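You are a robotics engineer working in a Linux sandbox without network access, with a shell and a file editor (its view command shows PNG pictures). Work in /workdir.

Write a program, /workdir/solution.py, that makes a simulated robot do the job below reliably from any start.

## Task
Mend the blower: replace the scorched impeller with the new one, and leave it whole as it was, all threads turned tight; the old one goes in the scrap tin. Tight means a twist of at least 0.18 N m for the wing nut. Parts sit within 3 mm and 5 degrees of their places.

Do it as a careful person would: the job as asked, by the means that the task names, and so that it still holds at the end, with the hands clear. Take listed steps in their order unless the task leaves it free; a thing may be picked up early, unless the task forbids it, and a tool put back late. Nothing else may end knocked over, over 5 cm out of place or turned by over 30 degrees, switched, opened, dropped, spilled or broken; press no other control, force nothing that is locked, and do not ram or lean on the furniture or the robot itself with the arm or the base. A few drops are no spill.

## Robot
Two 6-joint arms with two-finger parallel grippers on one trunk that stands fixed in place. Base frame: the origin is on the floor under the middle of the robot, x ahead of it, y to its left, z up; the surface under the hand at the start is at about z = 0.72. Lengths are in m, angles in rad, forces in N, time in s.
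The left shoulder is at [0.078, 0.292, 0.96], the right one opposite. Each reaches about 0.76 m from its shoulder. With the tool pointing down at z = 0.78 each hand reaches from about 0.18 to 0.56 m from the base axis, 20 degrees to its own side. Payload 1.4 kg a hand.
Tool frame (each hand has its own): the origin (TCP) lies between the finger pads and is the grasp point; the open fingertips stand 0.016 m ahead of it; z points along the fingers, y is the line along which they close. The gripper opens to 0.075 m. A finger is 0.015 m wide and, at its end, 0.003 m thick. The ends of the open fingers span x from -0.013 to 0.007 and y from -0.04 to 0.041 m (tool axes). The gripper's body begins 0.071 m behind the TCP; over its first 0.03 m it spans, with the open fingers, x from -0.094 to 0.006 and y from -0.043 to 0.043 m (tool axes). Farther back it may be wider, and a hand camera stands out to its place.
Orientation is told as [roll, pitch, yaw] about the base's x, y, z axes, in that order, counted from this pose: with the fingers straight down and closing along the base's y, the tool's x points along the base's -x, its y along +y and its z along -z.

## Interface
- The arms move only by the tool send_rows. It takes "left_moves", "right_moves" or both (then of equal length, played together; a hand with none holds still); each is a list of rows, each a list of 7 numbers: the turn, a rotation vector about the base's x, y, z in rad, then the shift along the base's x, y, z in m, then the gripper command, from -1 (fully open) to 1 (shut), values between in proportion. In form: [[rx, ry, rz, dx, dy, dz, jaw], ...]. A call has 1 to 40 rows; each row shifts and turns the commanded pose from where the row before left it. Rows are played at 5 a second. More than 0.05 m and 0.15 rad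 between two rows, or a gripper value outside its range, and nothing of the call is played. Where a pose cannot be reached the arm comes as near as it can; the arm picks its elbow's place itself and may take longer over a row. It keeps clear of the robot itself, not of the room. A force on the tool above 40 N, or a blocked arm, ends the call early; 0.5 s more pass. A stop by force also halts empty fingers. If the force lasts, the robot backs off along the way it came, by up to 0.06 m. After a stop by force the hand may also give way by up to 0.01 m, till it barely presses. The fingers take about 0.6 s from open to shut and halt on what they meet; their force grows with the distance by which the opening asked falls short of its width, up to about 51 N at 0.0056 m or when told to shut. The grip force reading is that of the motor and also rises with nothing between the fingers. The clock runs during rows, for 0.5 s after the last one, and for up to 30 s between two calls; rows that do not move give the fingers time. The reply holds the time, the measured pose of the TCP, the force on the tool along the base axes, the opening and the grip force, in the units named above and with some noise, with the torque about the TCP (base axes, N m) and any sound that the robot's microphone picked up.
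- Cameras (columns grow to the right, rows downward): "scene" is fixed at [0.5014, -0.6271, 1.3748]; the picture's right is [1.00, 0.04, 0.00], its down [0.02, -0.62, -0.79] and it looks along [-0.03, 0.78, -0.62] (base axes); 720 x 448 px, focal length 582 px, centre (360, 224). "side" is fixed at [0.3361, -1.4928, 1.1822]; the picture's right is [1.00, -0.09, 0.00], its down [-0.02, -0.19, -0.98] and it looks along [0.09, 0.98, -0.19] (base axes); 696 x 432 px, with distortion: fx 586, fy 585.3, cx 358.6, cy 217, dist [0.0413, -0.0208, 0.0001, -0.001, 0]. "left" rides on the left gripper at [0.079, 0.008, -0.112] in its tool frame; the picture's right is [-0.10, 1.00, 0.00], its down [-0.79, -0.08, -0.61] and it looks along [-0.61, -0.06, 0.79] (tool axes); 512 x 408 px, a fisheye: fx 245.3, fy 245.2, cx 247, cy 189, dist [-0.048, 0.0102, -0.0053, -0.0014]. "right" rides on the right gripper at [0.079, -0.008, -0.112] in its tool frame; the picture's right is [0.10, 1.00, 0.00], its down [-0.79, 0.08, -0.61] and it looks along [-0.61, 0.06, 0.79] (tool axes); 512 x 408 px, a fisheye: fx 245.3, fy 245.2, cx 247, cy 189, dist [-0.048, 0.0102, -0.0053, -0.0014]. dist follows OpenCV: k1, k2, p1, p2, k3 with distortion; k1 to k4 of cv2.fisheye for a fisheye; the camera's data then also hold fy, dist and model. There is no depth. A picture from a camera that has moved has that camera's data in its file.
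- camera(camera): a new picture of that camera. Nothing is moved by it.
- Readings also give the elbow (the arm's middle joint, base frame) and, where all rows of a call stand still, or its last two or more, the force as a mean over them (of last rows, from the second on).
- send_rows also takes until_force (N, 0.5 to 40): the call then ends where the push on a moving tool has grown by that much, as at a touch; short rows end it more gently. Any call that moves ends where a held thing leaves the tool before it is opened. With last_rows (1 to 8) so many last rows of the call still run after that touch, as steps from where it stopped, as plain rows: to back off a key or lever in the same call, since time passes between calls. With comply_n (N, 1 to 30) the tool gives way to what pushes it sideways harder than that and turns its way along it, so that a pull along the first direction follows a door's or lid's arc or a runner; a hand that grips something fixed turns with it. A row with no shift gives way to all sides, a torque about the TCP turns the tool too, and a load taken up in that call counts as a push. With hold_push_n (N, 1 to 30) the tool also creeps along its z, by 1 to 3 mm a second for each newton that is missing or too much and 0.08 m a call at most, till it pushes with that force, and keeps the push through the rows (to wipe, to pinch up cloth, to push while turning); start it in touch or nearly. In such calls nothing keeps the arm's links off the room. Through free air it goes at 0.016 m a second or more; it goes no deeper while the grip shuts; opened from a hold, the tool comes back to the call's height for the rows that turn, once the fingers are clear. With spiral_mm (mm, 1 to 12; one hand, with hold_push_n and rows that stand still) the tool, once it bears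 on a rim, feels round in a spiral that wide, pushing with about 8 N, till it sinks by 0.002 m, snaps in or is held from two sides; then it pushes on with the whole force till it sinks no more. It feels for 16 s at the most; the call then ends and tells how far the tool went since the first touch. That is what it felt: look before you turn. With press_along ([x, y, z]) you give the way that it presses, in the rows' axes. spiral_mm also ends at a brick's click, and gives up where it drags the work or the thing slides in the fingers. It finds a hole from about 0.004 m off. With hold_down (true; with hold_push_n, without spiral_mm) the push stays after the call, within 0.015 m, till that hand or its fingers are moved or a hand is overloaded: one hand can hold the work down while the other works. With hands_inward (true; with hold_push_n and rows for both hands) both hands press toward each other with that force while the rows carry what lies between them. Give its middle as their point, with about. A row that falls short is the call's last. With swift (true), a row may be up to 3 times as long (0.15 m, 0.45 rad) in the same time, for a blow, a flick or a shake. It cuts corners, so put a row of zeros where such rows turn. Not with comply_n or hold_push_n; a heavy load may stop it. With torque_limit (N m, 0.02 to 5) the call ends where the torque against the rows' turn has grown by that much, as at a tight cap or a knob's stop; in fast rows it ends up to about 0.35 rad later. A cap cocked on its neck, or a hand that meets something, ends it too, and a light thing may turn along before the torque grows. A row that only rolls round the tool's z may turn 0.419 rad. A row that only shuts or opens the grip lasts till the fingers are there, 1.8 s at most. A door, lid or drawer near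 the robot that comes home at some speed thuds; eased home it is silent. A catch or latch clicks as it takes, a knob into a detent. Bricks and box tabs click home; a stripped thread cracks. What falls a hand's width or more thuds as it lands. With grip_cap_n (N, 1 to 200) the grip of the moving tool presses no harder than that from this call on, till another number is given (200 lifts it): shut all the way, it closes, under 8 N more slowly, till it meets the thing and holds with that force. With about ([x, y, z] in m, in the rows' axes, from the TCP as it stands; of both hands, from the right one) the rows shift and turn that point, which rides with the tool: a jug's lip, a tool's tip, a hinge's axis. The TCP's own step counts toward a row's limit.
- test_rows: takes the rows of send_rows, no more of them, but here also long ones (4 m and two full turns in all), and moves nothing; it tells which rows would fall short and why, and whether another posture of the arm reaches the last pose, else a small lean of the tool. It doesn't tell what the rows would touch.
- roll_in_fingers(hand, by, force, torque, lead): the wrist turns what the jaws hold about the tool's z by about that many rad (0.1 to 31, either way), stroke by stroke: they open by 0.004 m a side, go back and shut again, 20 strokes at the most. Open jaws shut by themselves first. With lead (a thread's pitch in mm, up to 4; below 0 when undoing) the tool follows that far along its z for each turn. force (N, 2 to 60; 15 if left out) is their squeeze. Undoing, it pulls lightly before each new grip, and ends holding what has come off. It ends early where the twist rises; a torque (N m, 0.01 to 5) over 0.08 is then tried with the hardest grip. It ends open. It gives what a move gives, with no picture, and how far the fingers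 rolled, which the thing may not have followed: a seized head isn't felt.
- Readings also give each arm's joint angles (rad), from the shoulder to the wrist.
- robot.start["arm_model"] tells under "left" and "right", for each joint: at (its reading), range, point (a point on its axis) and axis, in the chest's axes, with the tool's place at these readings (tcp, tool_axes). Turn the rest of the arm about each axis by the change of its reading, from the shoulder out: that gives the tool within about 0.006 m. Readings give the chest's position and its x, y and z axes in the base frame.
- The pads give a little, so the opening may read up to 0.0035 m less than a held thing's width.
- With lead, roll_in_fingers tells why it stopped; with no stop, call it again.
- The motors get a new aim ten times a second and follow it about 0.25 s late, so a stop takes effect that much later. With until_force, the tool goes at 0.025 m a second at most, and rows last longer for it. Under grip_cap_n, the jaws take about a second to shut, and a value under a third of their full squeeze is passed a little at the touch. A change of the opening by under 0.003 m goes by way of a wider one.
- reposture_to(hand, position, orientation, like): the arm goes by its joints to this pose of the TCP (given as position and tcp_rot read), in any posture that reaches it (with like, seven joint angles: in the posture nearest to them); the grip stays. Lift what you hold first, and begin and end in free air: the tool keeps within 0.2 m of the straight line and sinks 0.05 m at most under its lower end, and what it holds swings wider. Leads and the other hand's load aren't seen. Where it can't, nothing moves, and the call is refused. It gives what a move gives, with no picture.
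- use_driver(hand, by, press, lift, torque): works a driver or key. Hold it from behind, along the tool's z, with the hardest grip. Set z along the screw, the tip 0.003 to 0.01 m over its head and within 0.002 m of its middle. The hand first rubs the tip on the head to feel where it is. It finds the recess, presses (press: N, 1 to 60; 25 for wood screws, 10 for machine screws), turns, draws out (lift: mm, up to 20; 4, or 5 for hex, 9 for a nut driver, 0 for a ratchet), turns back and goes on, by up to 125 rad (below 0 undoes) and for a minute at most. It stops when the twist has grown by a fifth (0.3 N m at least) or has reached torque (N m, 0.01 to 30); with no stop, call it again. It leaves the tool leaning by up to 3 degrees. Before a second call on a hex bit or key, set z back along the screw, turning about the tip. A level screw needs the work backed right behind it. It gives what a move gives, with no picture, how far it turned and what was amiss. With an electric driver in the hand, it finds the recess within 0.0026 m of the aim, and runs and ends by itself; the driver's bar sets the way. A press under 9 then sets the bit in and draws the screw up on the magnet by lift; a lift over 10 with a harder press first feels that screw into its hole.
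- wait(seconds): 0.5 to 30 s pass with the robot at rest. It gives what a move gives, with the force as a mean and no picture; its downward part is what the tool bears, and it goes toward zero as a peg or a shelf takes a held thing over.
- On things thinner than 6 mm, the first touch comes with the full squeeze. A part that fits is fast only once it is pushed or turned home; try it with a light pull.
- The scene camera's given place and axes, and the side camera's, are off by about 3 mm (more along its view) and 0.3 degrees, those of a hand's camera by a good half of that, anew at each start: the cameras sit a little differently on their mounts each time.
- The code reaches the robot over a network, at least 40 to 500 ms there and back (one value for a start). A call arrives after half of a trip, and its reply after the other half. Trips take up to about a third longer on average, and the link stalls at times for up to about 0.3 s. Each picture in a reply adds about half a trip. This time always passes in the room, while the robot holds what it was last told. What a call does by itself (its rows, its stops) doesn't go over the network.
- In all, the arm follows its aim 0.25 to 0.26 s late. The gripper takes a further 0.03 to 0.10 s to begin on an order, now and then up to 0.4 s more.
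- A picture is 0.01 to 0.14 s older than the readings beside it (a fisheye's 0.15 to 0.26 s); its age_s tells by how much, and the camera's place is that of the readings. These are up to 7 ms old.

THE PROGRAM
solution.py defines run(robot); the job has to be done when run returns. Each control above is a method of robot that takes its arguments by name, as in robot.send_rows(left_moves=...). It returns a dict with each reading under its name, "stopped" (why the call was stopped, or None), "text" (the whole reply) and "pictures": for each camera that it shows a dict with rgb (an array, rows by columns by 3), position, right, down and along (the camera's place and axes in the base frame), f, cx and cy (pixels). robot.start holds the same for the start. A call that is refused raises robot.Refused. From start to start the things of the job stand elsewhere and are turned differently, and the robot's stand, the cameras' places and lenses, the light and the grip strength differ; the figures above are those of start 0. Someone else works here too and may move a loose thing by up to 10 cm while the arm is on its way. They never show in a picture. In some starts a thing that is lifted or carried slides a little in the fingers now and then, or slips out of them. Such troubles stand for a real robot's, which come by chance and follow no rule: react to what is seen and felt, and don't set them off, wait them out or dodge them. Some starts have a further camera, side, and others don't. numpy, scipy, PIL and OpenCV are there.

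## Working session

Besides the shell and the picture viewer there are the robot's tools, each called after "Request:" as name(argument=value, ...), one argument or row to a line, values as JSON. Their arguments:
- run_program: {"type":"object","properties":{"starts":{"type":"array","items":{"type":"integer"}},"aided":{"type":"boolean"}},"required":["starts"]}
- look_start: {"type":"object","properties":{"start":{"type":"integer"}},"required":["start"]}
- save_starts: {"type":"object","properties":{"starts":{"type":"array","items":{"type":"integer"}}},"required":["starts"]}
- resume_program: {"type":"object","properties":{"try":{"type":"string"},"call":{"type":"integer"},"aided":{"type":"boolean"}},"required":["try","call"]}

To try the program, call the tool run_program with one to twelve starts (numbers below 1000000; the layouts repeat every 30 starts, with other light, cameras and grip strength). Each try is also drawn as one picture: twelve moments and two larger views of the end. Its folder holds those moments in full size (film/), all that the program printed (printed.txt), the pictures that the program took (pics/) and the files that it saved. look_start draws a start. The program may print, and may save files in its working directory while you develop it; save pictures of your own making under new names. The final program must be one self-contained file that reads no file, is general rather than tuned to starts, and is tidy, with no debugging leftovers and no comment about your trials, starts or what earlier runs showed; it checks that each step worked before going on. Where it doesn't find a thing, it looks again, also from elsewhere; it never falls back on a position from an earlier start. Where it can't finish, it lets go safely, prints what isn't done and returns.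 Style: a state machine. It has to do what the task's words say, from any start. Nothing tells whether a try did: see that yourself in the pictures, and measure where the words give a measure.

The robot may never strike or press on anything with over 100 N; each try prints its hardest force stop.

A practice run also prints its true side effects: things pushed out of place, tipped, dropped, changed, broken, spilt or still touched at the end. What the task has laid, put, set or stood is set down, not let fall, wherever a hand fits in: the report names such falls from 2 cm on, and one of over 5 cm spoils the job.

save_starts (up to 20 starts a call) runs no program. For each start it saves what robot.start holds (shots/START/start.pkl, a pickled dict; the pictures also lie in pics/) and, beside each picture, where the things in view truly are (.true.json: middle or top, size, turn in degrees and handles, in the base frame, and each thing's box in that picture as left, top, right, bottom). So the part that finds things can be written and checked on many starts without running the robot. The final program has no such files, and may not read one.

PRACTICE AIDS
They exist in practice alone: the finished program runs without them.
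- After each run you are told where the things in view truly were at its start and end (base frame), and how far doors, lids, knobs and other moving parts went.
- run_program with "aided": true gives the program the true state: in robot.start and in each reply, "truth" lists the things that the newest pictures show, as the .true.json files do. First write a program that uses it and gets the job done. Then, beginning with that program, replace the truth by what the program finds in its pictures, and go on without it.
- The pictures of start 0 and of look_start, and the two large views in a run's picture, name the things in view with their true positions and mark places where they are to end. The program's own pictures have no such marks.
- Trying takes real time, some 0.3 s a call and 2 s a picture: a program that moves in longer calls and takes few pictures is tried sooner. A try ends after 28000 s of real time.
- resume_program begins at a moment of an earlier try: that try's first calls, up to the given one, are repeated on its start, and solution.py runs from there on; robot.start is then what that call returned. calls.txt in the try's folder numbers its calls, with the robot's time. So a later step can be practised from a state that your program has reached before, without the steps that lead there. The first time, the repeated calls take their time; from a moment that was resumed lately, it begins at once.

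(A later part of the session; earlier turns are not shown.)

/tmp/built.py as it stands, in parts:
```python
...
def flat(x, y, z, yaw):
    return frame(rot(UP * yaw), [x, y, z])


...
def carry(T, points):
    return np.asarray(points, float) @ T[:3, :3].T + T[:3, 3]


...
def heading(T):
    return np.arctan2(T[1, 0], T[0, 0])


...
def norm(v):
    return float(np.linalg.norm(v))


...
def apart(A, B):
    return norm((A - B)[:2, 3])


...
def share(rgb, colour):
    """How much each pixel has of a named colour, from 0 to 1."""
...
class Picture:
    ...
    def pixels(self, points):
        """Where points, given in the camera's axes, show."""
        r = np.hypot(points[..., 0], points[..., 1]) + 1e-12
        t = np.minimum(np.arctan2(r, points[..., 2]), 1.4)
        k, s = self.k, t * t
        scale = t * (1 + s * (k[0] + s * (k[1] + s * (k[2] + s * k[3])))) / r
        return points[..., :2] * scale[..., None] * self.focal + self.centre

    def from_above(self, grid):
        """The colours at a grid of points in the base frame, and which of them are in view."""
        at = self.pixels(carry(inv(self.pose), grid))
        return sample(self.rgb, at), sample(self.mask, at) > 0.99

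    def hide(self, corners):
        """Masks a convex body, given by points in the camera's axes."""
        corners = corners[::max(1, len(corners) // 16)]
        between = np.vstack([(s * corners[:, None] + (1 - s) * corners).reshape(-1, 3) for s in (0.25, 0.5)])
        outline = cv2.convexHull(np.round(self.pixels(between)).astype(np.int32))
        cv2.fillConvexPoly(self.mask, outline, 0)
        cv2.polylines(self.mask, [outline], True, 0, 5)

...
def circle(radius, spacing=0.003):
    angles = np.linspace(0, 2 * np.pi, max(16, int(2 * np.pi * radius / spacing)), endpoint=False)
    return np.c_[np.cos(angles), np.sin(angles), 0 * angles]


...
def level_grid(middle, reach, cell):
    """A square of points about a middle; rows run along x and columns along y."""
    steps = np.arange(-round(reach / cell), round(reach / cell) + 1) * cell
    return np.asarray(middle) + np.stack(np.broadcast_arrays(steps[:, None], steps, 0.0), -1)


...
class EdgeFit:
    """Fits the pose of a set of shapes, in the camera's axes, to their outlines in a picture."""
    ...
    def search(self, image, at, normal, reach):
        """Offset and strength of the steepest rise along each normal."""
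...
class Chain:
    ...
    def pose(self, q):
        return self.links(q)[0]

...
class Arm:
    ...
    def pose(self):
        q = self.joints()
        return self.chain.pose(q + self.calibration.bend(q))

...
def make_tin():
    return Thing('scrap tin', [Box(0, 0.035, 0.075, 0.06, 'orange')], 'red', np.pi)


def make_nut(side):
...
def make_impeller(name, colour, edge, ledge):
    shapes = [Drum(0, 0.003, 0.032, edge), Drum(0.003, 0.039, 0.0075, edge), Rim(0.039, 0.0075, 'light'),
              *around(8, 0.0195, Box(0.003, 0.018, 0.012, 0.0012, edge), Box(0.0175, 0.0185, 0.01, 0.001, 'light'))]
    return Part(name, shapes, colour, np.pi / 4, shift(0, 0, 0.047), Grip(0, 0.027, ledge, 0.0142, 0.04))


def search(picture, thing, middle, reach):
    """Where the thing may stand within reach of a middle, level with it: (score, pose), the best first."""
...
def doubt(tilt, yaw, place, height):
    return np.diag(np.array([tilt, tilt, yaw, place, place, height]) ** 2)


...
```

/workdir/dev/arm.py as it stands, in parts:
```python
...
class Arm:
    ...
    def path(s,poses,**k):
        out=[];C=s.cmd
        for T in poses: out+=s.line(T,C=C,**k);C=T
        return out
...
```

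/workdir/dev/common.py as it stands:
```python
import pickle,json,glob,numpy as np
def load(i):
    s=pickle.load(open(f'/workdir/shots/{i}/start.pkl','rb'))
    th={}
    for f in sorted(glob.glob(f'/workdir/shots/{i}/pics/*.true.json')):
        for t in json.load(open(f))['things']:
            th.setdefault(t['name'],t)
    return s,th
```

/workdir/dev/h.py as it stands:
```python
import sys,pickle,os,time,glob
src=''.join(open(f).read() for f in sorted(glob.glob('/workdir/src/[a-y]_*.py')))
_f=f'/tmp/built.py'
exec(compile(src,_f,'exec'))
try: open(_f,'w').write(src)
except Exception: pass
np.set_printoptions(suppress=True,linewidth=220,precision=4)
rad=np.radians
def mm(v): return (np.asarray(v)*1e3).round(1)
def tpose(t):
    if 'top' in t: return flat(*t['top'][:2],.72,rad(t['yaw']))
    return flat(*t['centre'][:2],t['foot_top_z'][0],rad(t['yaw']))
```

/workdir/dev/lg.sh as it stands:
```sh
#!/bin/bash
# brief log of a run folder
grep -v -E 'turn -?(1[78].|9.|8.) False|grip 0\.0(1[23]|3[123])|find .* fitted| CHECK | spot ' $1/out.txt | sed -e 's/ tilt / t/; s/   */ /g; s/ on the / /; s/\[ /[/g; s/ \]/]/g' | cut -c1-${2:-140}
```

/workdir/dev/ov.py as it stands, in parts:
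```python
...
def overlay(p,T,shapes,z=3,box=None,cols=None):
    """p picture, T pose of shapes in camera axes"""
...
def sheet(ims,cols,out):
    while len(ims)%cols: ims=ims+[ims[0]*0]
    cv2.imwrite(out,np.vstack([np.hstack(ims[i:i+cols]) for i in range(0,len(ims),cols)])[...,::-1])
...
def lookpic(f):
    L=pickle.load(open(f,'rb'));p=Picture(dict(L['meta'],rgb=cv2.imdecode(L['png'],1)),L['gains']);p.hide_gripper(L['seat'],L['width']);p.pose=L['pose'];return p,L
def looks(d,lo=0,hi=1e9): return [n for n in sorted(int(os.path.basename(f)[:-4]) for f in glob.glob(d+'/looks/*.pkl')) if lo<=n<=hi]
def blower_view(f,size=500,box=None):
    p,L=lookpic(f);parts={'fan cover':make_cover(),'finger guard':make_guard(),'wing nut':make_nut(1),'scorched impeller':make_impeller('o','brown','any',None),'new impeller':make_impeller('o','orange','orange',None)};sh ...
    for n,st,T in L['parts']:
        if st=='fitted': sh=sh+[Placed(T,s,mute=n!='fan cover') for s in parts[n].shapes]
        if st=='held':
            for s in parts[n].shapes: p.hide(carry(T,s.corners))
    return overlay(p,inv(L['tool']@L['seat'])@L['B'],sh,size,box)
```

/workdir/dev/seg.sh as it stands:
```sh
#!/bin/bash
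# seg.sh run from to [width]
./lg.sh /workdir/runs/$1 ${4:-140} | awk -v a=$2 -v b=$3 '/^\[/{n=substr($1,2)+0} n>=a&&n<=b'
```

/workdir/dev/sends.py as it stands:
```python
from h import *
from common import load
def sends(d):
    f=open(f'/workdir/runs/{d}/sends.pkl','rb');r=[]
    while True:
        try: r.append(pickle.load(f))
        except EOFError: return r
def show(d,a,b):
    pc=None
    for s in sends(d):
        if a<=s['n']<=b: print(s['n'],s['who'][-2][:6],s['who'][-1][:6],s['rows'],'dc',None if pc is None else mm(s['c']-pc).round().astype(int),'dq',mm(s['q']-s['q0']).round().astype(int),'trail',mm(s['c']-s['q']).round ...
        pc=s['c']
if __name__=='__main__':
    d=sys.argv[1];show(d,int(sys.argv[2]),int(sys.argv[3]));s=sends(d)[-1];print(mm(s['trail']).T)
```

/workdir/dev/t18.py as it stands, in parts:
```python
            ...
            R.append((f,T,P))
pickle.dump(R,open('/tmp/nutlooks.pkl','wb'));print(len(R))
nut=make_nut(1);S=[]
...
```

View /tmp/o.png

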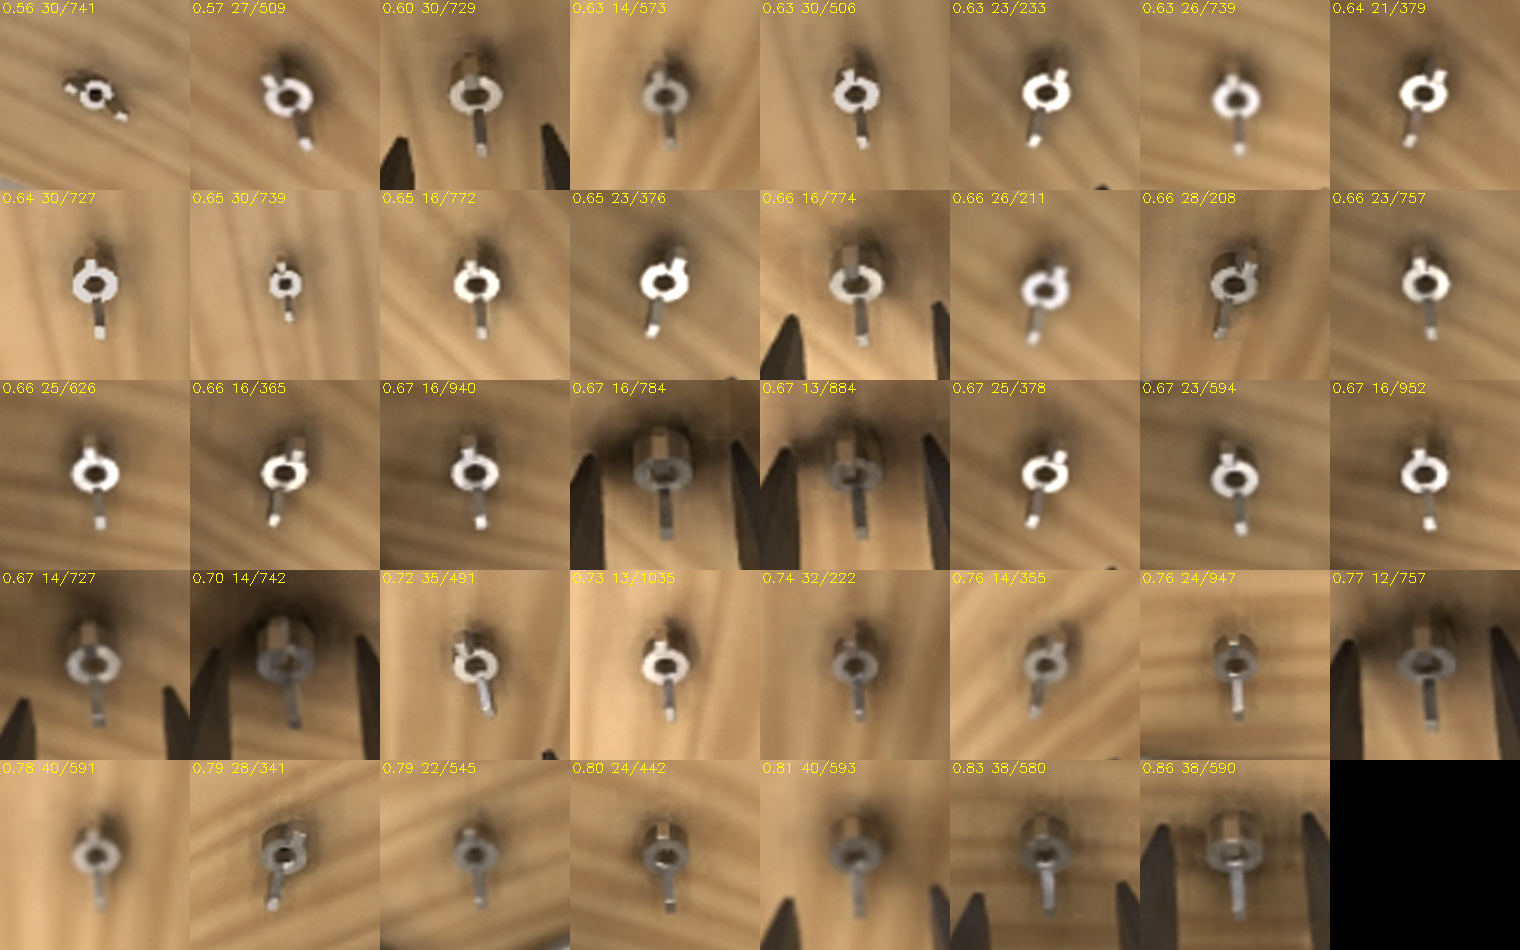

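```bash
cd /workdir/dev; cat > t19.py <<'EOF'
from ov import *
R=pickle.load(open('/tmp/nutlooks.pkl','rb'));nut=make_nut(1);TP=[];FP=[]
def woody(p,T):
    pts=np.vstack([circle(.03)*r for r in (.021,.027)])+T[:3,3]
    rgb,seen=p.from_above(pts[None]);return (share(rgb,'wood')*seen).sum()/max(seen.sum(),1),seen.mean()
for f,T,P in R:
    p,L=lookpic(f);mid=np.array([*T[:2,3],P[2,3]])
    others=[x[2] for x in L['parts'] if x[0]=='wing nut' and x[1]=='loose']
    for dx,dy in((0,0),(.1,.1),(.1,-.1)):
      for s,X in search(p,nut,mid+[dx,dy,0],.13):
        if apart(X,T)<.012:
            if dx==0: TP.append((s,*woody(p,X),f,X))
        elif min(apart(X,o) for o in others)>.03: FP.append((s,*woody(p,X),f,X))
print(len(R),len(TP),len(FP));A=np.array([t[:3] for t in TP]);F=np.array([t[:3] for t in FP])
print('true',np.percentile(A,[0,1,5,50],axis=0).T);print('false',np.percentile(F,[50,90,99,100],axis=0).T)
for w in(.4,.5,.6,.7,.8): print(w,(A[:,1]>w).mean(),[((F[:,1]>w)&(F[:,0]>s)).sum() for s in(.35,.4,.45,.5,.55)])
ims=[]
for s,w,v,f,T in sorted(FP,key=lambda t:-t[0]*t[1])[:16]+sorted(TP,key=lambda t:t[0]*t[1])[:8]:
    p,L=lookpic(f);c=p.pixels(carry(inv(p.pose),carry(T,.008*UP)));k=190/80
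    im=cv2.warpAffine(np.clip(p.rgb,0,255).astype(np.uint8),np.array([[k,0,95-k*c[0]],[0,k,95-k*c[1]]]),(190,190),flags=cv2.INTER_CUBIC)
    cv2.putText(im,f'{s:.2f} {w:.2f} {v:.2f} {f.split("_start")[1].replace("/looks","")[:-4]}',(2,12),0,.45,(255,255,0),1);ims.append(im)
sheet(ims,8,'/tmp/o.png')
EOF
time python t19.py
```

```text
209 211 1058
true [[0.3959 0.5645 0.6466 0.7637]
 [0.5615 0.7602 0.9235 0.9677]
 [0.5161 0.6161 0.6694 1.    ]]
false [[0.4776 0.6475 0.7201 0.8146]
 [0.465  0.7741 0.9757 1.    ]
 [1.     1.     1.     1.    ]]
0.4 1.0 [np.int64(562), np.int64(500), np.int64(364), np.int64(181), np.int64(124)]
0.5 1.0 [np.int64(411), np.int64(370), np.int64(273), np.int64(112), np.int64(65)]
0.6 0.995260663507109 [np.int64(334), np.int64(295), np.int64(220), np.int64(81), np.int64(43)]
0.7 0.990521327014218 [np.int64(198), np.int64(172), np.int64(121), np.int64(62), np.int64(37)]
0.8 0.981042654028436 [np.int64(70), np.int64(62), np.int64(52), np.int64(43), np.int64(29)]
real	3m17.101s
user	3m14.899s
sys	0m1.673s
```

View /tmp/o.png

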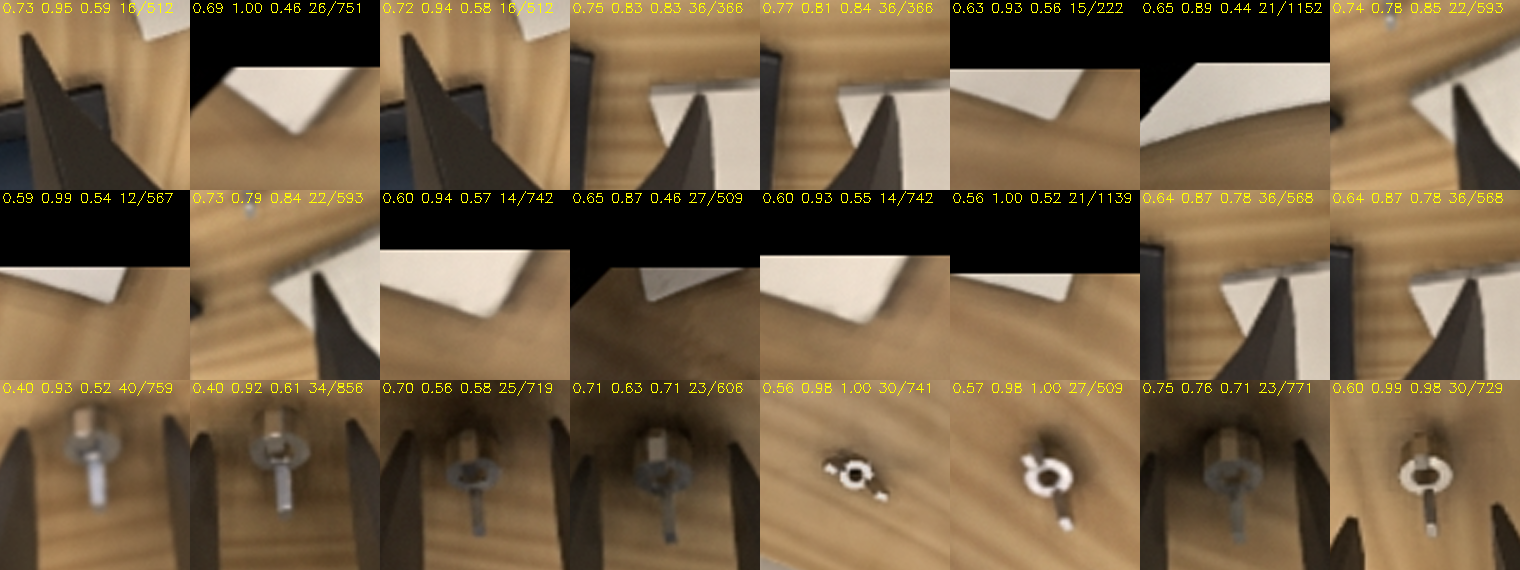

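```bash
cd /workdir/dev; python sends.py 022_start41 301 338 | cut -c1-175; python - <<'EOF'
from sends import *
for d in sorted(glob.glob('../runs/022_*')):
    S=sends(os.path.basename(d));G=[s for s in S if 'shut' in s['who'] and 'grip' in s['who']]
    out=[]
    for lo,hi in((0,.45),(.45,.5),(.5,.6)):
        X=[s for s in G if lo<norm(s['pose'][:2,3]-[.06,.3])<=hi]
        if X: M=np.array([(s['pose']-s['goal'])[:3,3] for s in X]);out.append(f"r{np.mean([norm(s['pose'][:2,3]-[.06,.3]) for s in X]):.3f} n{len(X)} q2 {np.min([s['q'][2] for s in X]):.2f} rms{mm(np.sqrt((M**2).mean(0)))} max z {mm(abs(M[:,2]).max())}")
    print(d[-2:],sum('settle' in s['who'] for s in S),*out)
EOF
```

```text
301 grip follow 2 dc [  0  10 -24  19   0   2] dq [ 0 -1  2 -1  0  0] trail [ -1 -16   4  -6   5  -6] miss [-0.1  0.2  0. ] Fz -1.1
302 grip follow 2 dc [  0  -3 -26  27   0   0] dq [ -1  -3 -32  24   0  -1] trail [  0 -17  10  -3   5  -5] miss [ 2.7 -1.2  5.6] Fz -0.9
303 swing follow 7 dc [  -36     9    48   -32  -426 -1572] dq [  -30   -25    74   -45  -412 -1567] trail [ -6  17 -16  10  -8 -10] miss [-0.7  0.1  0.1] Fz -0.3
305 go follow 4 dc [ -2  13  -7 -26  -9  28] dq [ -2  16 -18 -12  -7  12] trail [ -6  13  -5  -4 -10   5] miss [ 1.3 -0.9  0.9] Fz -0.2
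306 grip settle 2 dc [-2  0 14 11 -4  0] dq [-1  9 -7 12 -6  0] trail [-6  5 16 -5 -7  5] miss [-0.8 -0.3 -1.6] Fz 0.9
307 grip settle 2 dc [  0 -27  12  -9  14   0] dq [ 1 -3 14 -8  8  4] trail [ -7 -19  13  -7  -1   1] miss [-1.9  1.3 -3.8] Fz -0.5
308 grip settle 2 dc [ -1  -6 -23  -2  -8 -10] dq [-1 -4 -1 -7 -4 -3] trail [ -8 -21  -9  -2  -5  -6] miss [ 0.3  0.1 -1.3] Fz -0.9
309 grip settle 2 dc [ 0 -2 -3 12  0  0] dq [ -1  -4 -12   5  -2   0] trail [ -6 -19   0   4  -3  -6] miss [ 2.7 -1.1  3.9] Fz 0.1
310 grip settle 2 dc [10 30 14  0  0  0] dq [ 4  4 12  5 -1 -1] trail [-1  7  2 -1 -3 -4] miss [-2.8 -0.6 -1.4] Fz 1.1
311 shut follow 1 dc [0 0 0 0 0 0] dq [ 1  5 -2 -4  3 -1] trail [-2  2  4  3 -6 -4] miss [-2.2 -0.9 -3.3] Fz 0.5
312 swing follow 7 dc [  31    4  -15    5  438 1563] dq [  31   -3    5   -1  415 1555] trail [ -2  10 -16   9  17   5] miss [-3.9 -2.7 -3.6] Fz 1.7
313 go follow 5 dc [  0 -35 -18  31 -11   0] dq [ 0 -1 -3  8  3  8] trail [ -2 -24 -31  32   2  -3] miss [-0.5  0.6 -8.9] Fz -7.2
314 comes_ follow 2 dc [  0  39  41 -46 -12 -11] dq [ 1  6 -5 -1 -3 -6] trail [ -3   9  14 -14  -7  -8] miss [-0.5 -0.3 -0.5] Fz 0.9
315 grip follow 2 dc [ 0  0 -8  7  0  2] dq [ 0  0 -1  3  0  0] trail [ -2   9   8 -10  -6  -6] miss [-0.4  0.5  0. ] Fz -0.1
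316 grip follow 2 dc [  0 -30 -26  26   0   0] dq [ -1   0 -17  19  -2  -2] trail [ -1 -21  -1  -3  -4  -4] miss [-0.3  0.9  0.2] Fz -1.7
317 swing follow 7 dc [  -39    13    19     1  -409 -1581] dq [  -33   -24    32   -11  -403 -1574] trail [ -6  16 -14   9 -10 -11] miss [-0.7 -0.1 -0.2] Fz -0.4
319 go follow 5 dc [  1  13  -9 -34  -8  32] dq [  0  18 -22 -22  -8  19] trail [-5 10  0 -2 -9  2] miss [ 2.7 -1.3  0.6] Fz 0.5
320 grip settle 2 dc [  0 -27  14  11  -4 -10] dq [-1  0  9  4 -6 -2] trail [ -4 -17   5   5  -7  -6] miss [-0.5  0.  -2. ] Fz 0.0
321 grip settle 2 dc [ 7 -5  0  0 13  0] dq [  5 -10  12  -3   3  -4] trail [ -2 -13  -8   8   3  -3] miss [-2.6 -1.  -0.6] Fz -1.2
322 grip settle 2 dc [ -6  27 -11   4   0   0] dq [ -4   6 -24  13   3   2] trail [-4  8  5  0  0 -4] miss [ 1.1 -0.3  2.8] Fz 0.3
323 grip settle 2 dc [  0   0  11 -14  -8   0] dq [ -1   4  16 -18  -5  -1] trail [-4  5  0  4 -3 -3] miss [ 0.3 -0.4 -3.1] Fz 1.2
324 shut follow 1 dc [0 0 0 0 0 0] dq [ 1  4  4 -3 -5  1] trail [-4  1 -3  7  2 -4] miss [-1.1 -1.  -5.9] Fz 0.7
325 swing follow 7 dc [  37    5  -14   13  438 1567] dq [  32   -2    0    2  427 1553] trail [  0   7 -17  17  13  11] miss [-1.9 -1.7 -5.4] Fz -2.5
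326 go follow 5 dc [  0 -32 -16  22  -7  -5] dq [  0  12 -29  25   0   5] trail [  0 -37  -5  14   6   1] miss [ 0.2 -0.3 -8.7] Fz -4.3
327 comes_ follow 2 dc [  0   8  40 -46   0 -12] dq [ -1 -19  40 -34   1  -6] trail [  1 -11  -5   2   5  -5] miss [-0.   0.5  0.4] Fz -1.8
328 grip follow 2 dc [0 0 0 0 0 0] dq [  0   2 -11   6   4  -5] trail [  1 -13   6  -5   1   0] miss [1.5 0.3 2. ] Fz -1.0
329 grip follow 2 dc [  0 -10 -14  18 -12  10] dq [  2  -1 -11  17  -6   7] trail [  0 -22   3  -4  -5   4] miss [-0.3 -1.1  1.1] Fz -1.8
330 swing follow 7 dc [  -40    30   -17    27  -423 -1580] dq [  -37    -4    -8     9  -422 -1568] trail [-4 12 -6 14 -5 -9] miss [ 2.2 -0.7  0.2] Fz 0.8
332 go follow 4 dc [ 10   5  22 -35  13  26] dq [  6   5  20 -30   7  12] trail [ 0 12 -4  8  1  5] miss [-0.2 -1.  -3.3] Fz 0.4
333 grip settle 2 dc [ -7 -26 -14  11 -10   0] dq [-5  0 -7  8 -6  1] trail [ -2 -14 -11  11  -4   5] miss [ 0.4  0.3 -1.7] Fz -1.9
334 grip settle 2 dc [ 6 -2 -5  7  0  0] dq [ 4 -3 -6  3  1  4] trail [ -1 -14  -9  16  -4   1] miss [ 0.4 -2.3  1.3] Fz -0.7
335 grip settle 2 dc [ -6  24  16   4   0 -10] dq [-3  4 10 12  0 -4] trail [-4  6 -3  8 -4 -5] miss [-3.9  2.  -3.7] Fz 0.0
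336 grip settle 2 dc [  0 -22 -11 -21   0   0] dq [ -1  -3 -25  -6  -1   0] trail [ -3 -13  11  -6  -3  -4] miss [ 3.9 -2.3  4.8] Fz -0.6
337 shut follow 1 dc [0 0 0 0 0 0] dq [  2  -1   5   6 -10   2] trail [ -6 -12   6 -12   7  -7] miss [-0.1 -3.6  3.7] Fz 0.0
338 swing follow 7 dc [  37   26   -2   13  439 1571] dq [  28    8  -12   10  438 1558] trail [ 3  6 15 -8  7  6] miss [ 1.5 -1.3  2.4] Fz 0.2
[[-0.1  1.  -4.9  1.8  0.5  2.7]
 [ 4.1 11.8  5.2  4.4  5.5  6.2]]
30 199 r0.391 n13 q2 1.65 rms[0.5 0.7 1.5] max z 3.2 r0.529 n25 q2 0.74 rms[0.7 0.8 1.8] max z 5.2
31 250 r0.372 n25 q2 1.78 rms[0.4 0.5 1. ] max z 2.6 r0.506 n37 q2 0.76 rms[0.5 0.9 2. ] max z 7.2
32 216 r0.367 n51 q2 1.42 rms[0.8 0.6 1. ] max z 2.6
33 345 r0.368 n25 q2 1.81 rms[0.4 0.5 1. ] max z 2.0 r0.509 n53 q2 0.99 rms[1.2 0.8 1.5] max z 3.6
34 285 r0.351 n25 q2 1.86 rms[0.7 0.7 0.9] max z 2.7 r0.497 n25 q2 0.86 rms[0.9 0.8 2.4] max z 4.6
35 306 r0.370 n25 q2 1.77 rms[0.9 0.6 1. ] max z 2.0 r0.513 n49 q2 0.92 rms[1.1 1.1 1.8] max z 4.9
36 243 r0.503 n51 q2 0.78 rms[0.7 0.7 1.8] max z 4.4
37 222 r0.340 n25 q2 1.93 rms[0.6 0.4 1.1] max z 2.5 r0.479 n26 q2 1.06 rms[0.8 1.  2.1] max z 4.4
38 204 r0.368 n51 q2 1.35 rms[0.8 0.9 1.2] max z 3.4
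39 255 r0.349 n25 q2 1.89 rms[0.4 0.6 0.8] max z 1.6 r0.496 n25 q2 0.89 rms[1.2 0.9 2.4] max z 4.7
40 236 r0.348 n25 q2 1.90 rms[0.5 0.7 1.2] max z 2.3 r0.491 n25 q2 0.96 rms[0.9 0.8 1.8] max z 4.5
41 109 r0.514 n25 q2 0.92 rms[1.2 1.4 2.8] max z 7.3
```

```bash
cd /workdir/dev; python - <<'EOF'
from sends import *
Q=[]
for d in sorted(glob.glob('../runs/022_*')):
    S=sends(os.path.basename(d));cur=None
    for a,s in zip(S,S[1:]):
        if s['who'][-1]=='settle':
            if a['who'][-1]!='settle': cur=dict(r=norm(s['pose'][:2,3]-[.06,.3]),m=[(a['pose']-s['goal'])[:3,3]],who=s['who'][-2]);Q.append(cur)
            cur['m'].append((s['pose']-s['goal'])[:3,3])
for lo,hi in((0,.42),(.42,.48),(.48,.6)):
    X=[q for q in Q if lo<q['r']<=hi];print('reach',lo,len(X))
    for tol in(.0007,.001,.0014,.0018,.0022,.003):
        R=[];N=[]
        for q in X:
            k=next((i for i,m in enumerate(q['m']) if norm(m)<tol),len(q['m'])-1);R.append(q['m'][k]);N.append(k)
        n=np.linalg.norm(R,axis=1);print('  ',tol,'steps',round(np.mean(N),1),'miss',mm(np.percentile(n,[50,90,99])),'rms',mm(np.sqrt(np.mean(np.square(R),0))))
    print('   by step',[mm(np.median([norm(q['m'][i]) for q in X if len(q['m'])>i])).item() for i in range(6)],'mean first',mm(np.mean([q['m'][0] for q in X],0)))
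EOF
```

```text
reach 0 286
   0.0007 steps 3.5 miss [0.6 1.9 3.3] rms [0.8 0.6 0.6]
   0.001 steps 2.1 miss [0.8 1.1 3.2] rms [0.7 0.5 0.6]
   0.0014 steps 0.9 miss [1.  1.3 1.4] rms [0.7 0.5 0.6]
   0.0018 steps 0.4 miss [1.2 1.6 1.8] rms [0.8 0.6 0.7]
   0.0022 steps 0.2 miss [1.2 1.8 2.2] rms [0.8 0.7 0.8]
   0.003 steps 0.1 miss [1.3 2.2 2.8] rms [1.  0.7 0.9]
   by step [1.3, 1.3, 1.2, 1.4, 1.2, 1.3] mean first [ 0.4 -0.1  0.1]
reach 0.42 135
   0.0007 steps 3.9 miss [0.8 2.5 5.1] rms [1.1 0.7 1. ]
   0.001 steps 2.7 miss [0.8 1.9 5.1] rms [0.9 0.6 0.9]
   0.0014 steps 1.6 miss [1.  1.4 4.7] rms [0.9 0.6 0.9]
   0.0018 steps 1.0 miss [1.3 1.7 4.7] rms [0.9 0.6 1. ]
   0.0022 steps 0.5 miss [1.4 2.1 2.2] rms [0.9 0.7 1. ]
   0.003 steps 0.1 miss [1.6 2.4 2.9] rms [1.1 0.7 1.2]
   by step [1.7, 1.6, 1.5, 1.5, 1.5, 1.3] mean first [ 0.4 -0.1  0.2]
reach 0.48 320
   0.0007 steps 4.2 miss [1.5 3.8 6.5] rms [1.4 0.9 1.8]
   0.001 steps 3.1 miss [0.9 3.2 5.9] rms [1.1 0.8 1.5]
   0.0014 steps 2.0 miss [1.1 2.7 5.6] rms [1.  0.7 1.3]
   0.0018 steps 1.3 miss [1.3 1.8 5.6] rms [0.9 0.7 1.3]
   0.0022 steps 0.8 miss [1.5 2.1 4.8] rms [0.9 0.7 1.2]
   0.003 steps 0.3 miss [1.7 2.7 3.1] rms [1.  0.9 1.4]
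   by step [1.9, 1.8, 1.8, 1.9, 2.0, 1.8] mean first [0.3 0.  0. ]
```

```bash
cd /workdir/dev; ./seg.sh 022_start34 355 410 150 | grep -v "see True"; ./seg.sh 022_start39 448 490 150| grep -v "see True"; ./seg.sh 022_start40 520 545 150; grep -c "see False" ../runs/022_*/out.txt | tr '\n' ' ' | sed 's/..\/runs\/022_//g; s/.out.txt//g'; python - <<'EOF'
from ov import *
d='../runs/022_start40';n=[x for x in looks(d,523,545)];print(n)
ims=[blower_view(f'{d}/looks/{k}.pkl',500,(50,0,410)) for k in n[:1]+n[4:5]]
p,L=lookpic('../runs/022_start39/looks/%d.pkl'%looks('../runs/022_start39',461,466)[-1 if 0 else 0]);ims.append(cv2.resize(np.clip(p.rgb,0,255).astype(np.uint8)[:,50:458],(500,500)))
print(looks('../runs/022_start39',455,470));sheet(ims,3,'/tmp/o.png')
EOF
```

```text
[355 650] held wing nut grip pt [-0.5 0. 16.9] ytilt 0.3 true [36. -154.7 41.] yaw -153 t0 err [3.6 -0.8 -1.3] 0deg slant 0.0
[361 662] met -0.2 miss [-1.2 -0.4 8.8] F [-4.5, 0.0, 7.0]
[365 666] find wing nut loose 1.7 true [36.5 -155.6 0.] yaw -152 t0 err [4.1 -0.2 -1.1] -1deg slant 0.0
[365 666] STEP_DONE wing nut table 9
[365 666] TAKE finger guard table 8
[380 691] met -0.2 miss [0.7 -0.7 8.8] F [1.8, -0.3, 7.2]
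[388 701] grip 0.0576 43.0 miss [-0.5 -0.9 -0.3] tipB [-0.2 1.8 77.9]
[389 704] > ['stopped in row 9 (left hand): the held thing left the tool; the commanded pose is now the measured one'] M [-0.02, -0.01, 0.0] w 0.0081
Trouble: the left arm was stopped: stopped in row 9 (left hand): the held thing left the tool; the commanded pose is now the measured one.
[389 704] RECOVER finger guard table 8
[391 707] LOOK_AGAIN finger guard table 8
[403 732] TAKE finger guard table 8
[406 738] find finger guard loose 1.2 true [-0.4 0.9 74.] yaw -180 t0 err [0.8 0.7 1.] 0deg slant 0.0
[408 740] find finger guard loose 0.7 true [-0.4 0.9 74.] yaw -180 t0 err [0.8 1.4 -0.2] -0deg slant 0.0
[449 659] held scorched impeller grip pt [3.9 0.2 14.5] ytilt 0.5 true [-252.9 57.4 35.] yaw 86 t36 err [-15.3 2. 18.1] 1deg slant 35.2
[449 659] find scrap tin loose 28.4 true [-271.3 57.6 0.] yaw 154 tNone err [14.2 8.9 -2.8] 89deg slant 0.0
[451 661] held scorched impeller grip pt [3.9 0.1 14.4] ytilt 0.6 true [-229.9 64.6 47.] yaw 85 t31 err [-12.5 1.7 17.7] 1deg slant 30.5
[451 661] find scrap tin loose 0.8 true [-271.3 57.6 0.] yaw 154 tNone err [15. 8.9 -2.8] 89deg slant 0.1
[458 672] met 0.5 miss [5.5 -0.4 10.5] F [2.4, -1.9, 4.1]
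Trouble: the scorched impeller is not where it was.
[462 676] RECOVER scorched impeller in the tin 6
[464 678] LOOK_AGAIN scorched impeller in the tin 6
[482 710] STEP_DONE scorched impeller in the tin 6
[482 710] TAKE new impeller blower 5
[485 717] find new impeller loose 6.9 true [204.2 -94.4 8.] yaw 6 t0 err [1.5 1. 0.9] -0deg slant 2.3
[487 718] find new impeller loose 1.1 true [204.2 -94.4 8.] yaw 6 t0 err [2.3 0.2 3.] -0deg slant 0.8
[520 786] find fan cover loose 1.1 true [230.4 -311.3 0.] yaw -14 t0 err [2.2 -0.1 0.1] -0deg slant 0.7
[521 788] grip 0.0511 40.2 miss [1.5 -0.5 0.5] tipB [232. -312.2 6.2]
[523 790] held fan cover grip pt [2.7 1. 16.] ytilt -1.2 true [231.8 -309.5 43.] yaw -14 t0 err [1.9 -0.5 0.9] -0deg slant 1.0
[523 790] DELIVER fan cover blower 4
[525 797] held fan cover grip pt [2.7 1. 15.7] ytilt -1.0 true [2.7 -3.1 110.] yaw -180 t1 err [-0.8 2.8 1.7] -0deg slant 1.0
[525 797] see False 58 215 chi 4 tip [2.8 0.9 117.7] corr [0. 0. 0.]
Trouble: the blower is not where it was.
[525 797] RECOVER fan cover blower 4
[526 799] LOOK_AGAIN fan cover blower 4
[528 802] held fan cover grip pt [2.7 1.4 16.] ytilt -0.8 true [23.3 -3.8 139.] yaw -100 t1 err [-0.2 -1.5 2.1] -0deg slant 0.8
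[530 805] held fan cover grip pt [2.4 1.2 16.1] ytilt -0.8 true [24.2 -7.9 140.] yaw -151 t0 err [-1.4 2.5 1.5] -1deg slant 0.5
[532 810] held fan cover grip pt [2.9 1.5 15.9] ytilt -0.7 true [21. -3.9 138.] yaw -49 t1 err [1.6 -1.1 2.9] 0deg slant 1.1
[532 810] DELIVER fan cover blower 4
[534 815] held fan cover grip pt [2.8 1.1 15.7] ytilt -0.9 true [2.2 0. 112.] yaw -179 t0 err [-1.7 0.5 0.4] -1deg slant 0.2
[536 817] held fan cover grip pt [2.7 1.1 15.7] ytilt -0.9 true [2.7 -0.9 89.] yaw -180 t0 err [-1.2 1.5 -0.7] -0deg slant 0.5
[536 817] see False 54 174 chi 1 tip [2.6 1.9 94.4] corr [0. 0. 0.]
start30:0 start31:0 start32:0 start33:1 start34:0 start35:0 start36:0 start37:0 start38:0 start39:0 start40:2 start41:0 [523, 525, 528, 530, 532, 534, 536]
[462, 466, 468, 470]
```

View /tmp/o.png

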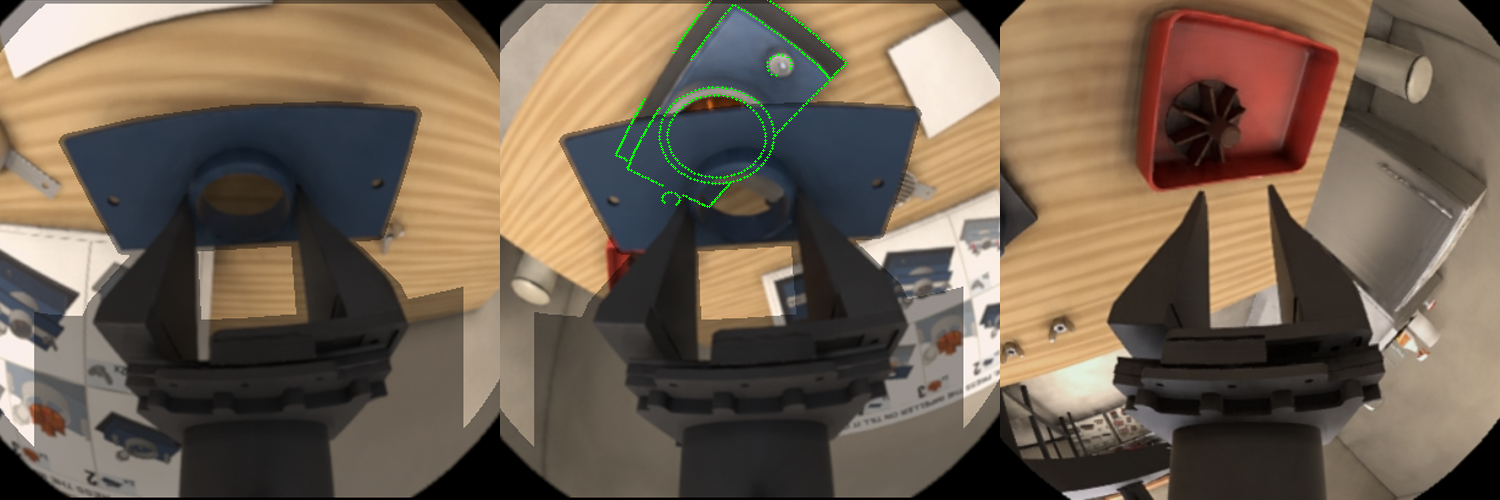

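```bash
cd /workdir/dev; grep -h "find scrap tin" ../runs/02[12]_*/out.txt | sed 's/.*err//' | tr '\n' ';' | sed 's/  */ /g; s/slant [0-9.]*//g'; echo; python - <<'EOF'
from ov import *
import re
from common import load
print(load(0)[1]['scrap tin'])
ims=[]
for d in sorted(glob.glob('../runs/022_*'))[:11]:
    ns=[int(m[1]) for m in (re.match(r'\[(\d+) .*find scrap tin',l) for l in open(d+'/out.txt')) if m]
    n=ns[0];p,L=lookpic(f'{d}/looks/{n}.pkl');nx=looks(d,n+1)[0];T=pickle.load(open(f'{d}/looks/{nx}.pkl','rb'))['parts'][-1][2]
    if len(ns)>1: n=ns[-1];p,L=lookpic(f'{d}/looks/{n}.pkl');nx=looks(d,n+1)[0];T=pickle.load(open(f'{d}/looks/{nx}.pkl','rb'))['parts'][-1][2]
    ims.append(overlay(p,inv(p.pose)@T,make_tin().shapes,370,(110,0,300)))
sheet(ims,4,'/tmp/o.png')
EOF
```

```text
 [-2. -6.3 -6.9] 1deg ; [-2.2 -5.5 -7.3] 1deg ; [-2.3 -0.9 -5.3] 1deg ; [ 0.9 -1.9 -6.5] 0deg ; [ 0.8 2.2 -7. ] 0deg ; [ 1.7 5.4 -7.4] -0deg ; [-2.3 -1.1 -7.1] -1deg ; [ 0.8 -1.1 -7. ] -0deg ; [-4.4 -2.3 -1. ] 1deg ; [ 1.5 -3.1 -5.9] 0deg ; [ 0.6 0.4 -6.5] -0deg ; [ 1.3 -0.1 -5.5] 1deg ; [ 2. -4.9 -3.1] 0deg ; [-0.5 -3.8 -5.7] 1deg ; [-11.6 -26.3 -6.2] 1deg ; [-0.3 -3.4 -5.4] 1deg ; [-1.4 -0.5 -6.5] 1deg ; [-2.7 1.3 -7.9] -1deg ; [ 3.1 -2.2 -5.4] 0deg ; [-1. 1.4 -5.8] 0deg ; [-2.2 -3.9 -5. ] -0deg ; [ 0.7 -6.4 -2.7] 0deg ; [-1. 2.9 -3.3] 0deg ; [-6.6 5.7 -2.8] -1deg ; [ 0.5 -3.6 -5.6] 1deg ; [-1.6 -0.3 -4.8] -0deg ; [14.2 8.9 -2.8] 89deg ; [15. 8.9 -2.8] 89deg ; [-1.6 5. -5.6] -0deg ;
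{'name': 'scrap tin', 'top': [0.69, -0.074, 0.724], 'size': [0.144, 0.114], 'yaw': -48.0}
```

View /tmp/o.png

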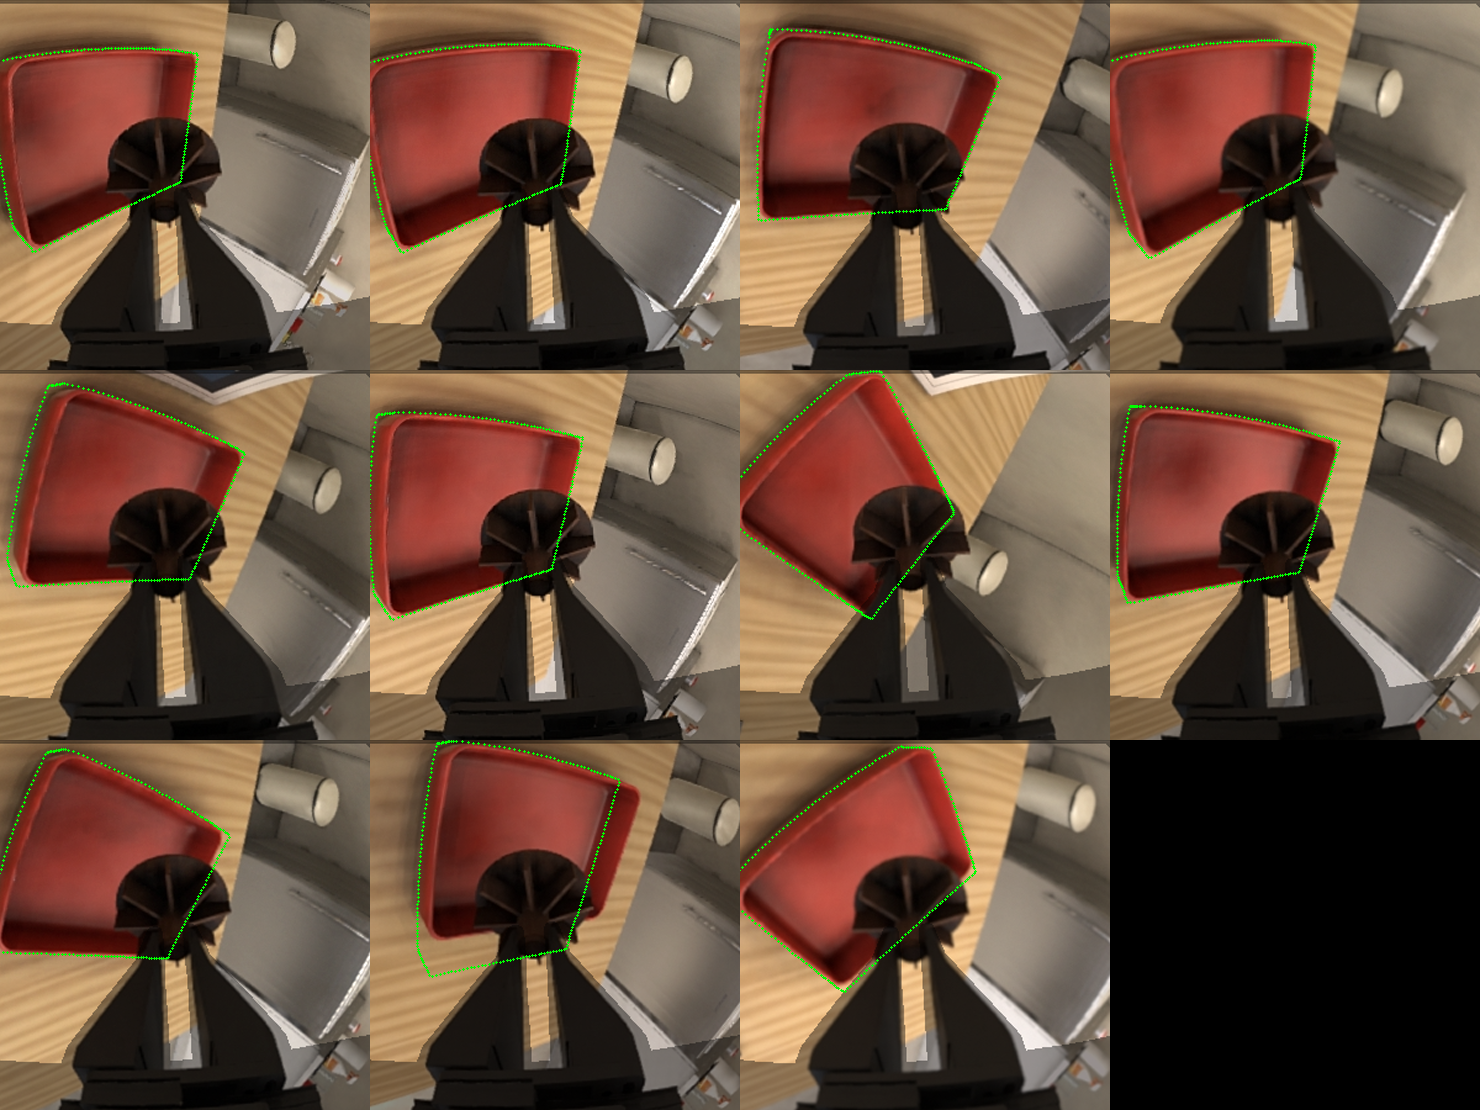

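```bash
cd /workdir/dev; cat > t20.py <<'EOF'
from ov import *
import re
X=[]
for d in sorted(glob.glob('../runs/02[12]_*')):
    ns=[int(m[1]) for m in (re.match(r'\[(\d+) .*find scrap tin',l) for l in open(d+'/out.txt')) if m]
    for n in looks(d)[:12]:
        L=pickle.load(open(f'{d}/looks/{n}.pkl','rb'));tb=[t for t in L['truth'] if t['name']=='blue fan cover']
        if tb: B=flat(*tb[0]['centre'][:2],.72,rad(tb[0]['yaw']));break
    for n in ns[:1]+looks(d,34,39)[:2]:
        p,L=lookpic(f'{d}/looks/{n}.pkl');Bt=B if np.cos(heading(B)-heading(L['B']))>0 else B@flat(0,0,0,np.pi)
        t=[t for t in L['truth'] if t['name']=='scrap tin']
        if not t: continue
        T=L['B']@inv(Bt)@flat(*t[0].get('top',t[0].get('centre'))[:2],.72,rad(t[0]['yaw']))
        for name,st,P in L['parts']:
            if st=='held':
                for s in make_impeller('o','brown','any',None).shapes: p.hide(carry(P,s.corners))
        if p.from_above(level_grid(T[:3,3],.05,.025))[1].mean()>.4: X.append((p,T,n>100))
print(len(X))
def ev(name,shapes):
    r=[];w=[];e=[]
    for p,T,close in X:
        F=EdgeFit(p,shapes);sp=doubt(.01,.1,.01,.001);f=F.fit(inv(p.pose)@T,sp,10,.05);g=F.fit(inv(p.pose)@T@flat(0,0,0,np.pi/2),sp,10,.05)
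        r.append(f.good/f.seen);w.append(g.good/g.seen);e.append((p.pose@f.pose-T)[:3,3])
    r,w=np.array(r),np.array(w);print(name,'right',np.percentile(r,[5,50]).round(2),'wrong',np.percentile(w,[50,95]).round(2),'flips',(w>r).sum(),'err',mm(np.mean(e,0)),mm(np.std(e,0)))
for h,x,y in((.035,.075,.06),(.03,.075,.06),(.034,.073,.058),(.03,.073,.058),(.034,.071,.056)): ev((h,x,y),[Box(0,h,x,y,'orange')])
ev('rim',[Box(.031,.034,.075,.06,'orange'),Box(0,.031,.072,.057,'orange')])
ev('taper',[Box(.031,.034,.075,.06,'orange'),Box(0,.031,.069,.054,'orange')])
EOF
time python t20.py
```

```text
62
(0.035, 0.075, 0.06) right [0.63 0.79] wrong [0.46 0.65] flips 0 err [ 4.5 -2.8 -2.4] [5.1 5.1 2.4]
(0.03, 0.075, 0.06) right [0.68 0.81] wrong [0.47 0.67] flips 0 err [ 5.7 -3.   0. ] [5.6 5.  1.2]
(0.034, 0.073, 0.058) right [0.66 0.86] wrong [0.47 0.74] flips 0 err [ 3.9 -1.   0. ] [4.6 5.3 1.1]
(0.03, 0.073, 0.058) right [0.68 0.82] wrong [0.46 0.71] flips 0 err [ 5.  -1.2  1.9] [5.5 5.8 1.7]
(0.034, 0.071, 0.056) right [0.65 0.84] wrong [0.49 0.76] flips 0 err [3. 1. 2.] [4.7 5.9 1.8]
rim right [0.69 0.86] wrong [0.48 0.72] flips 0 err [ 2.6 -0.7 -1.1] [4.1 5.2 1.9]
taper right [0.68 0.84] wrong [0.46 0.77] flips 0 err [ 0.7  0.7 -0.6] [3.7 5.2 1.9]
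real	0m38.770s
user	0m37.667s
sys	0m1.053s
```

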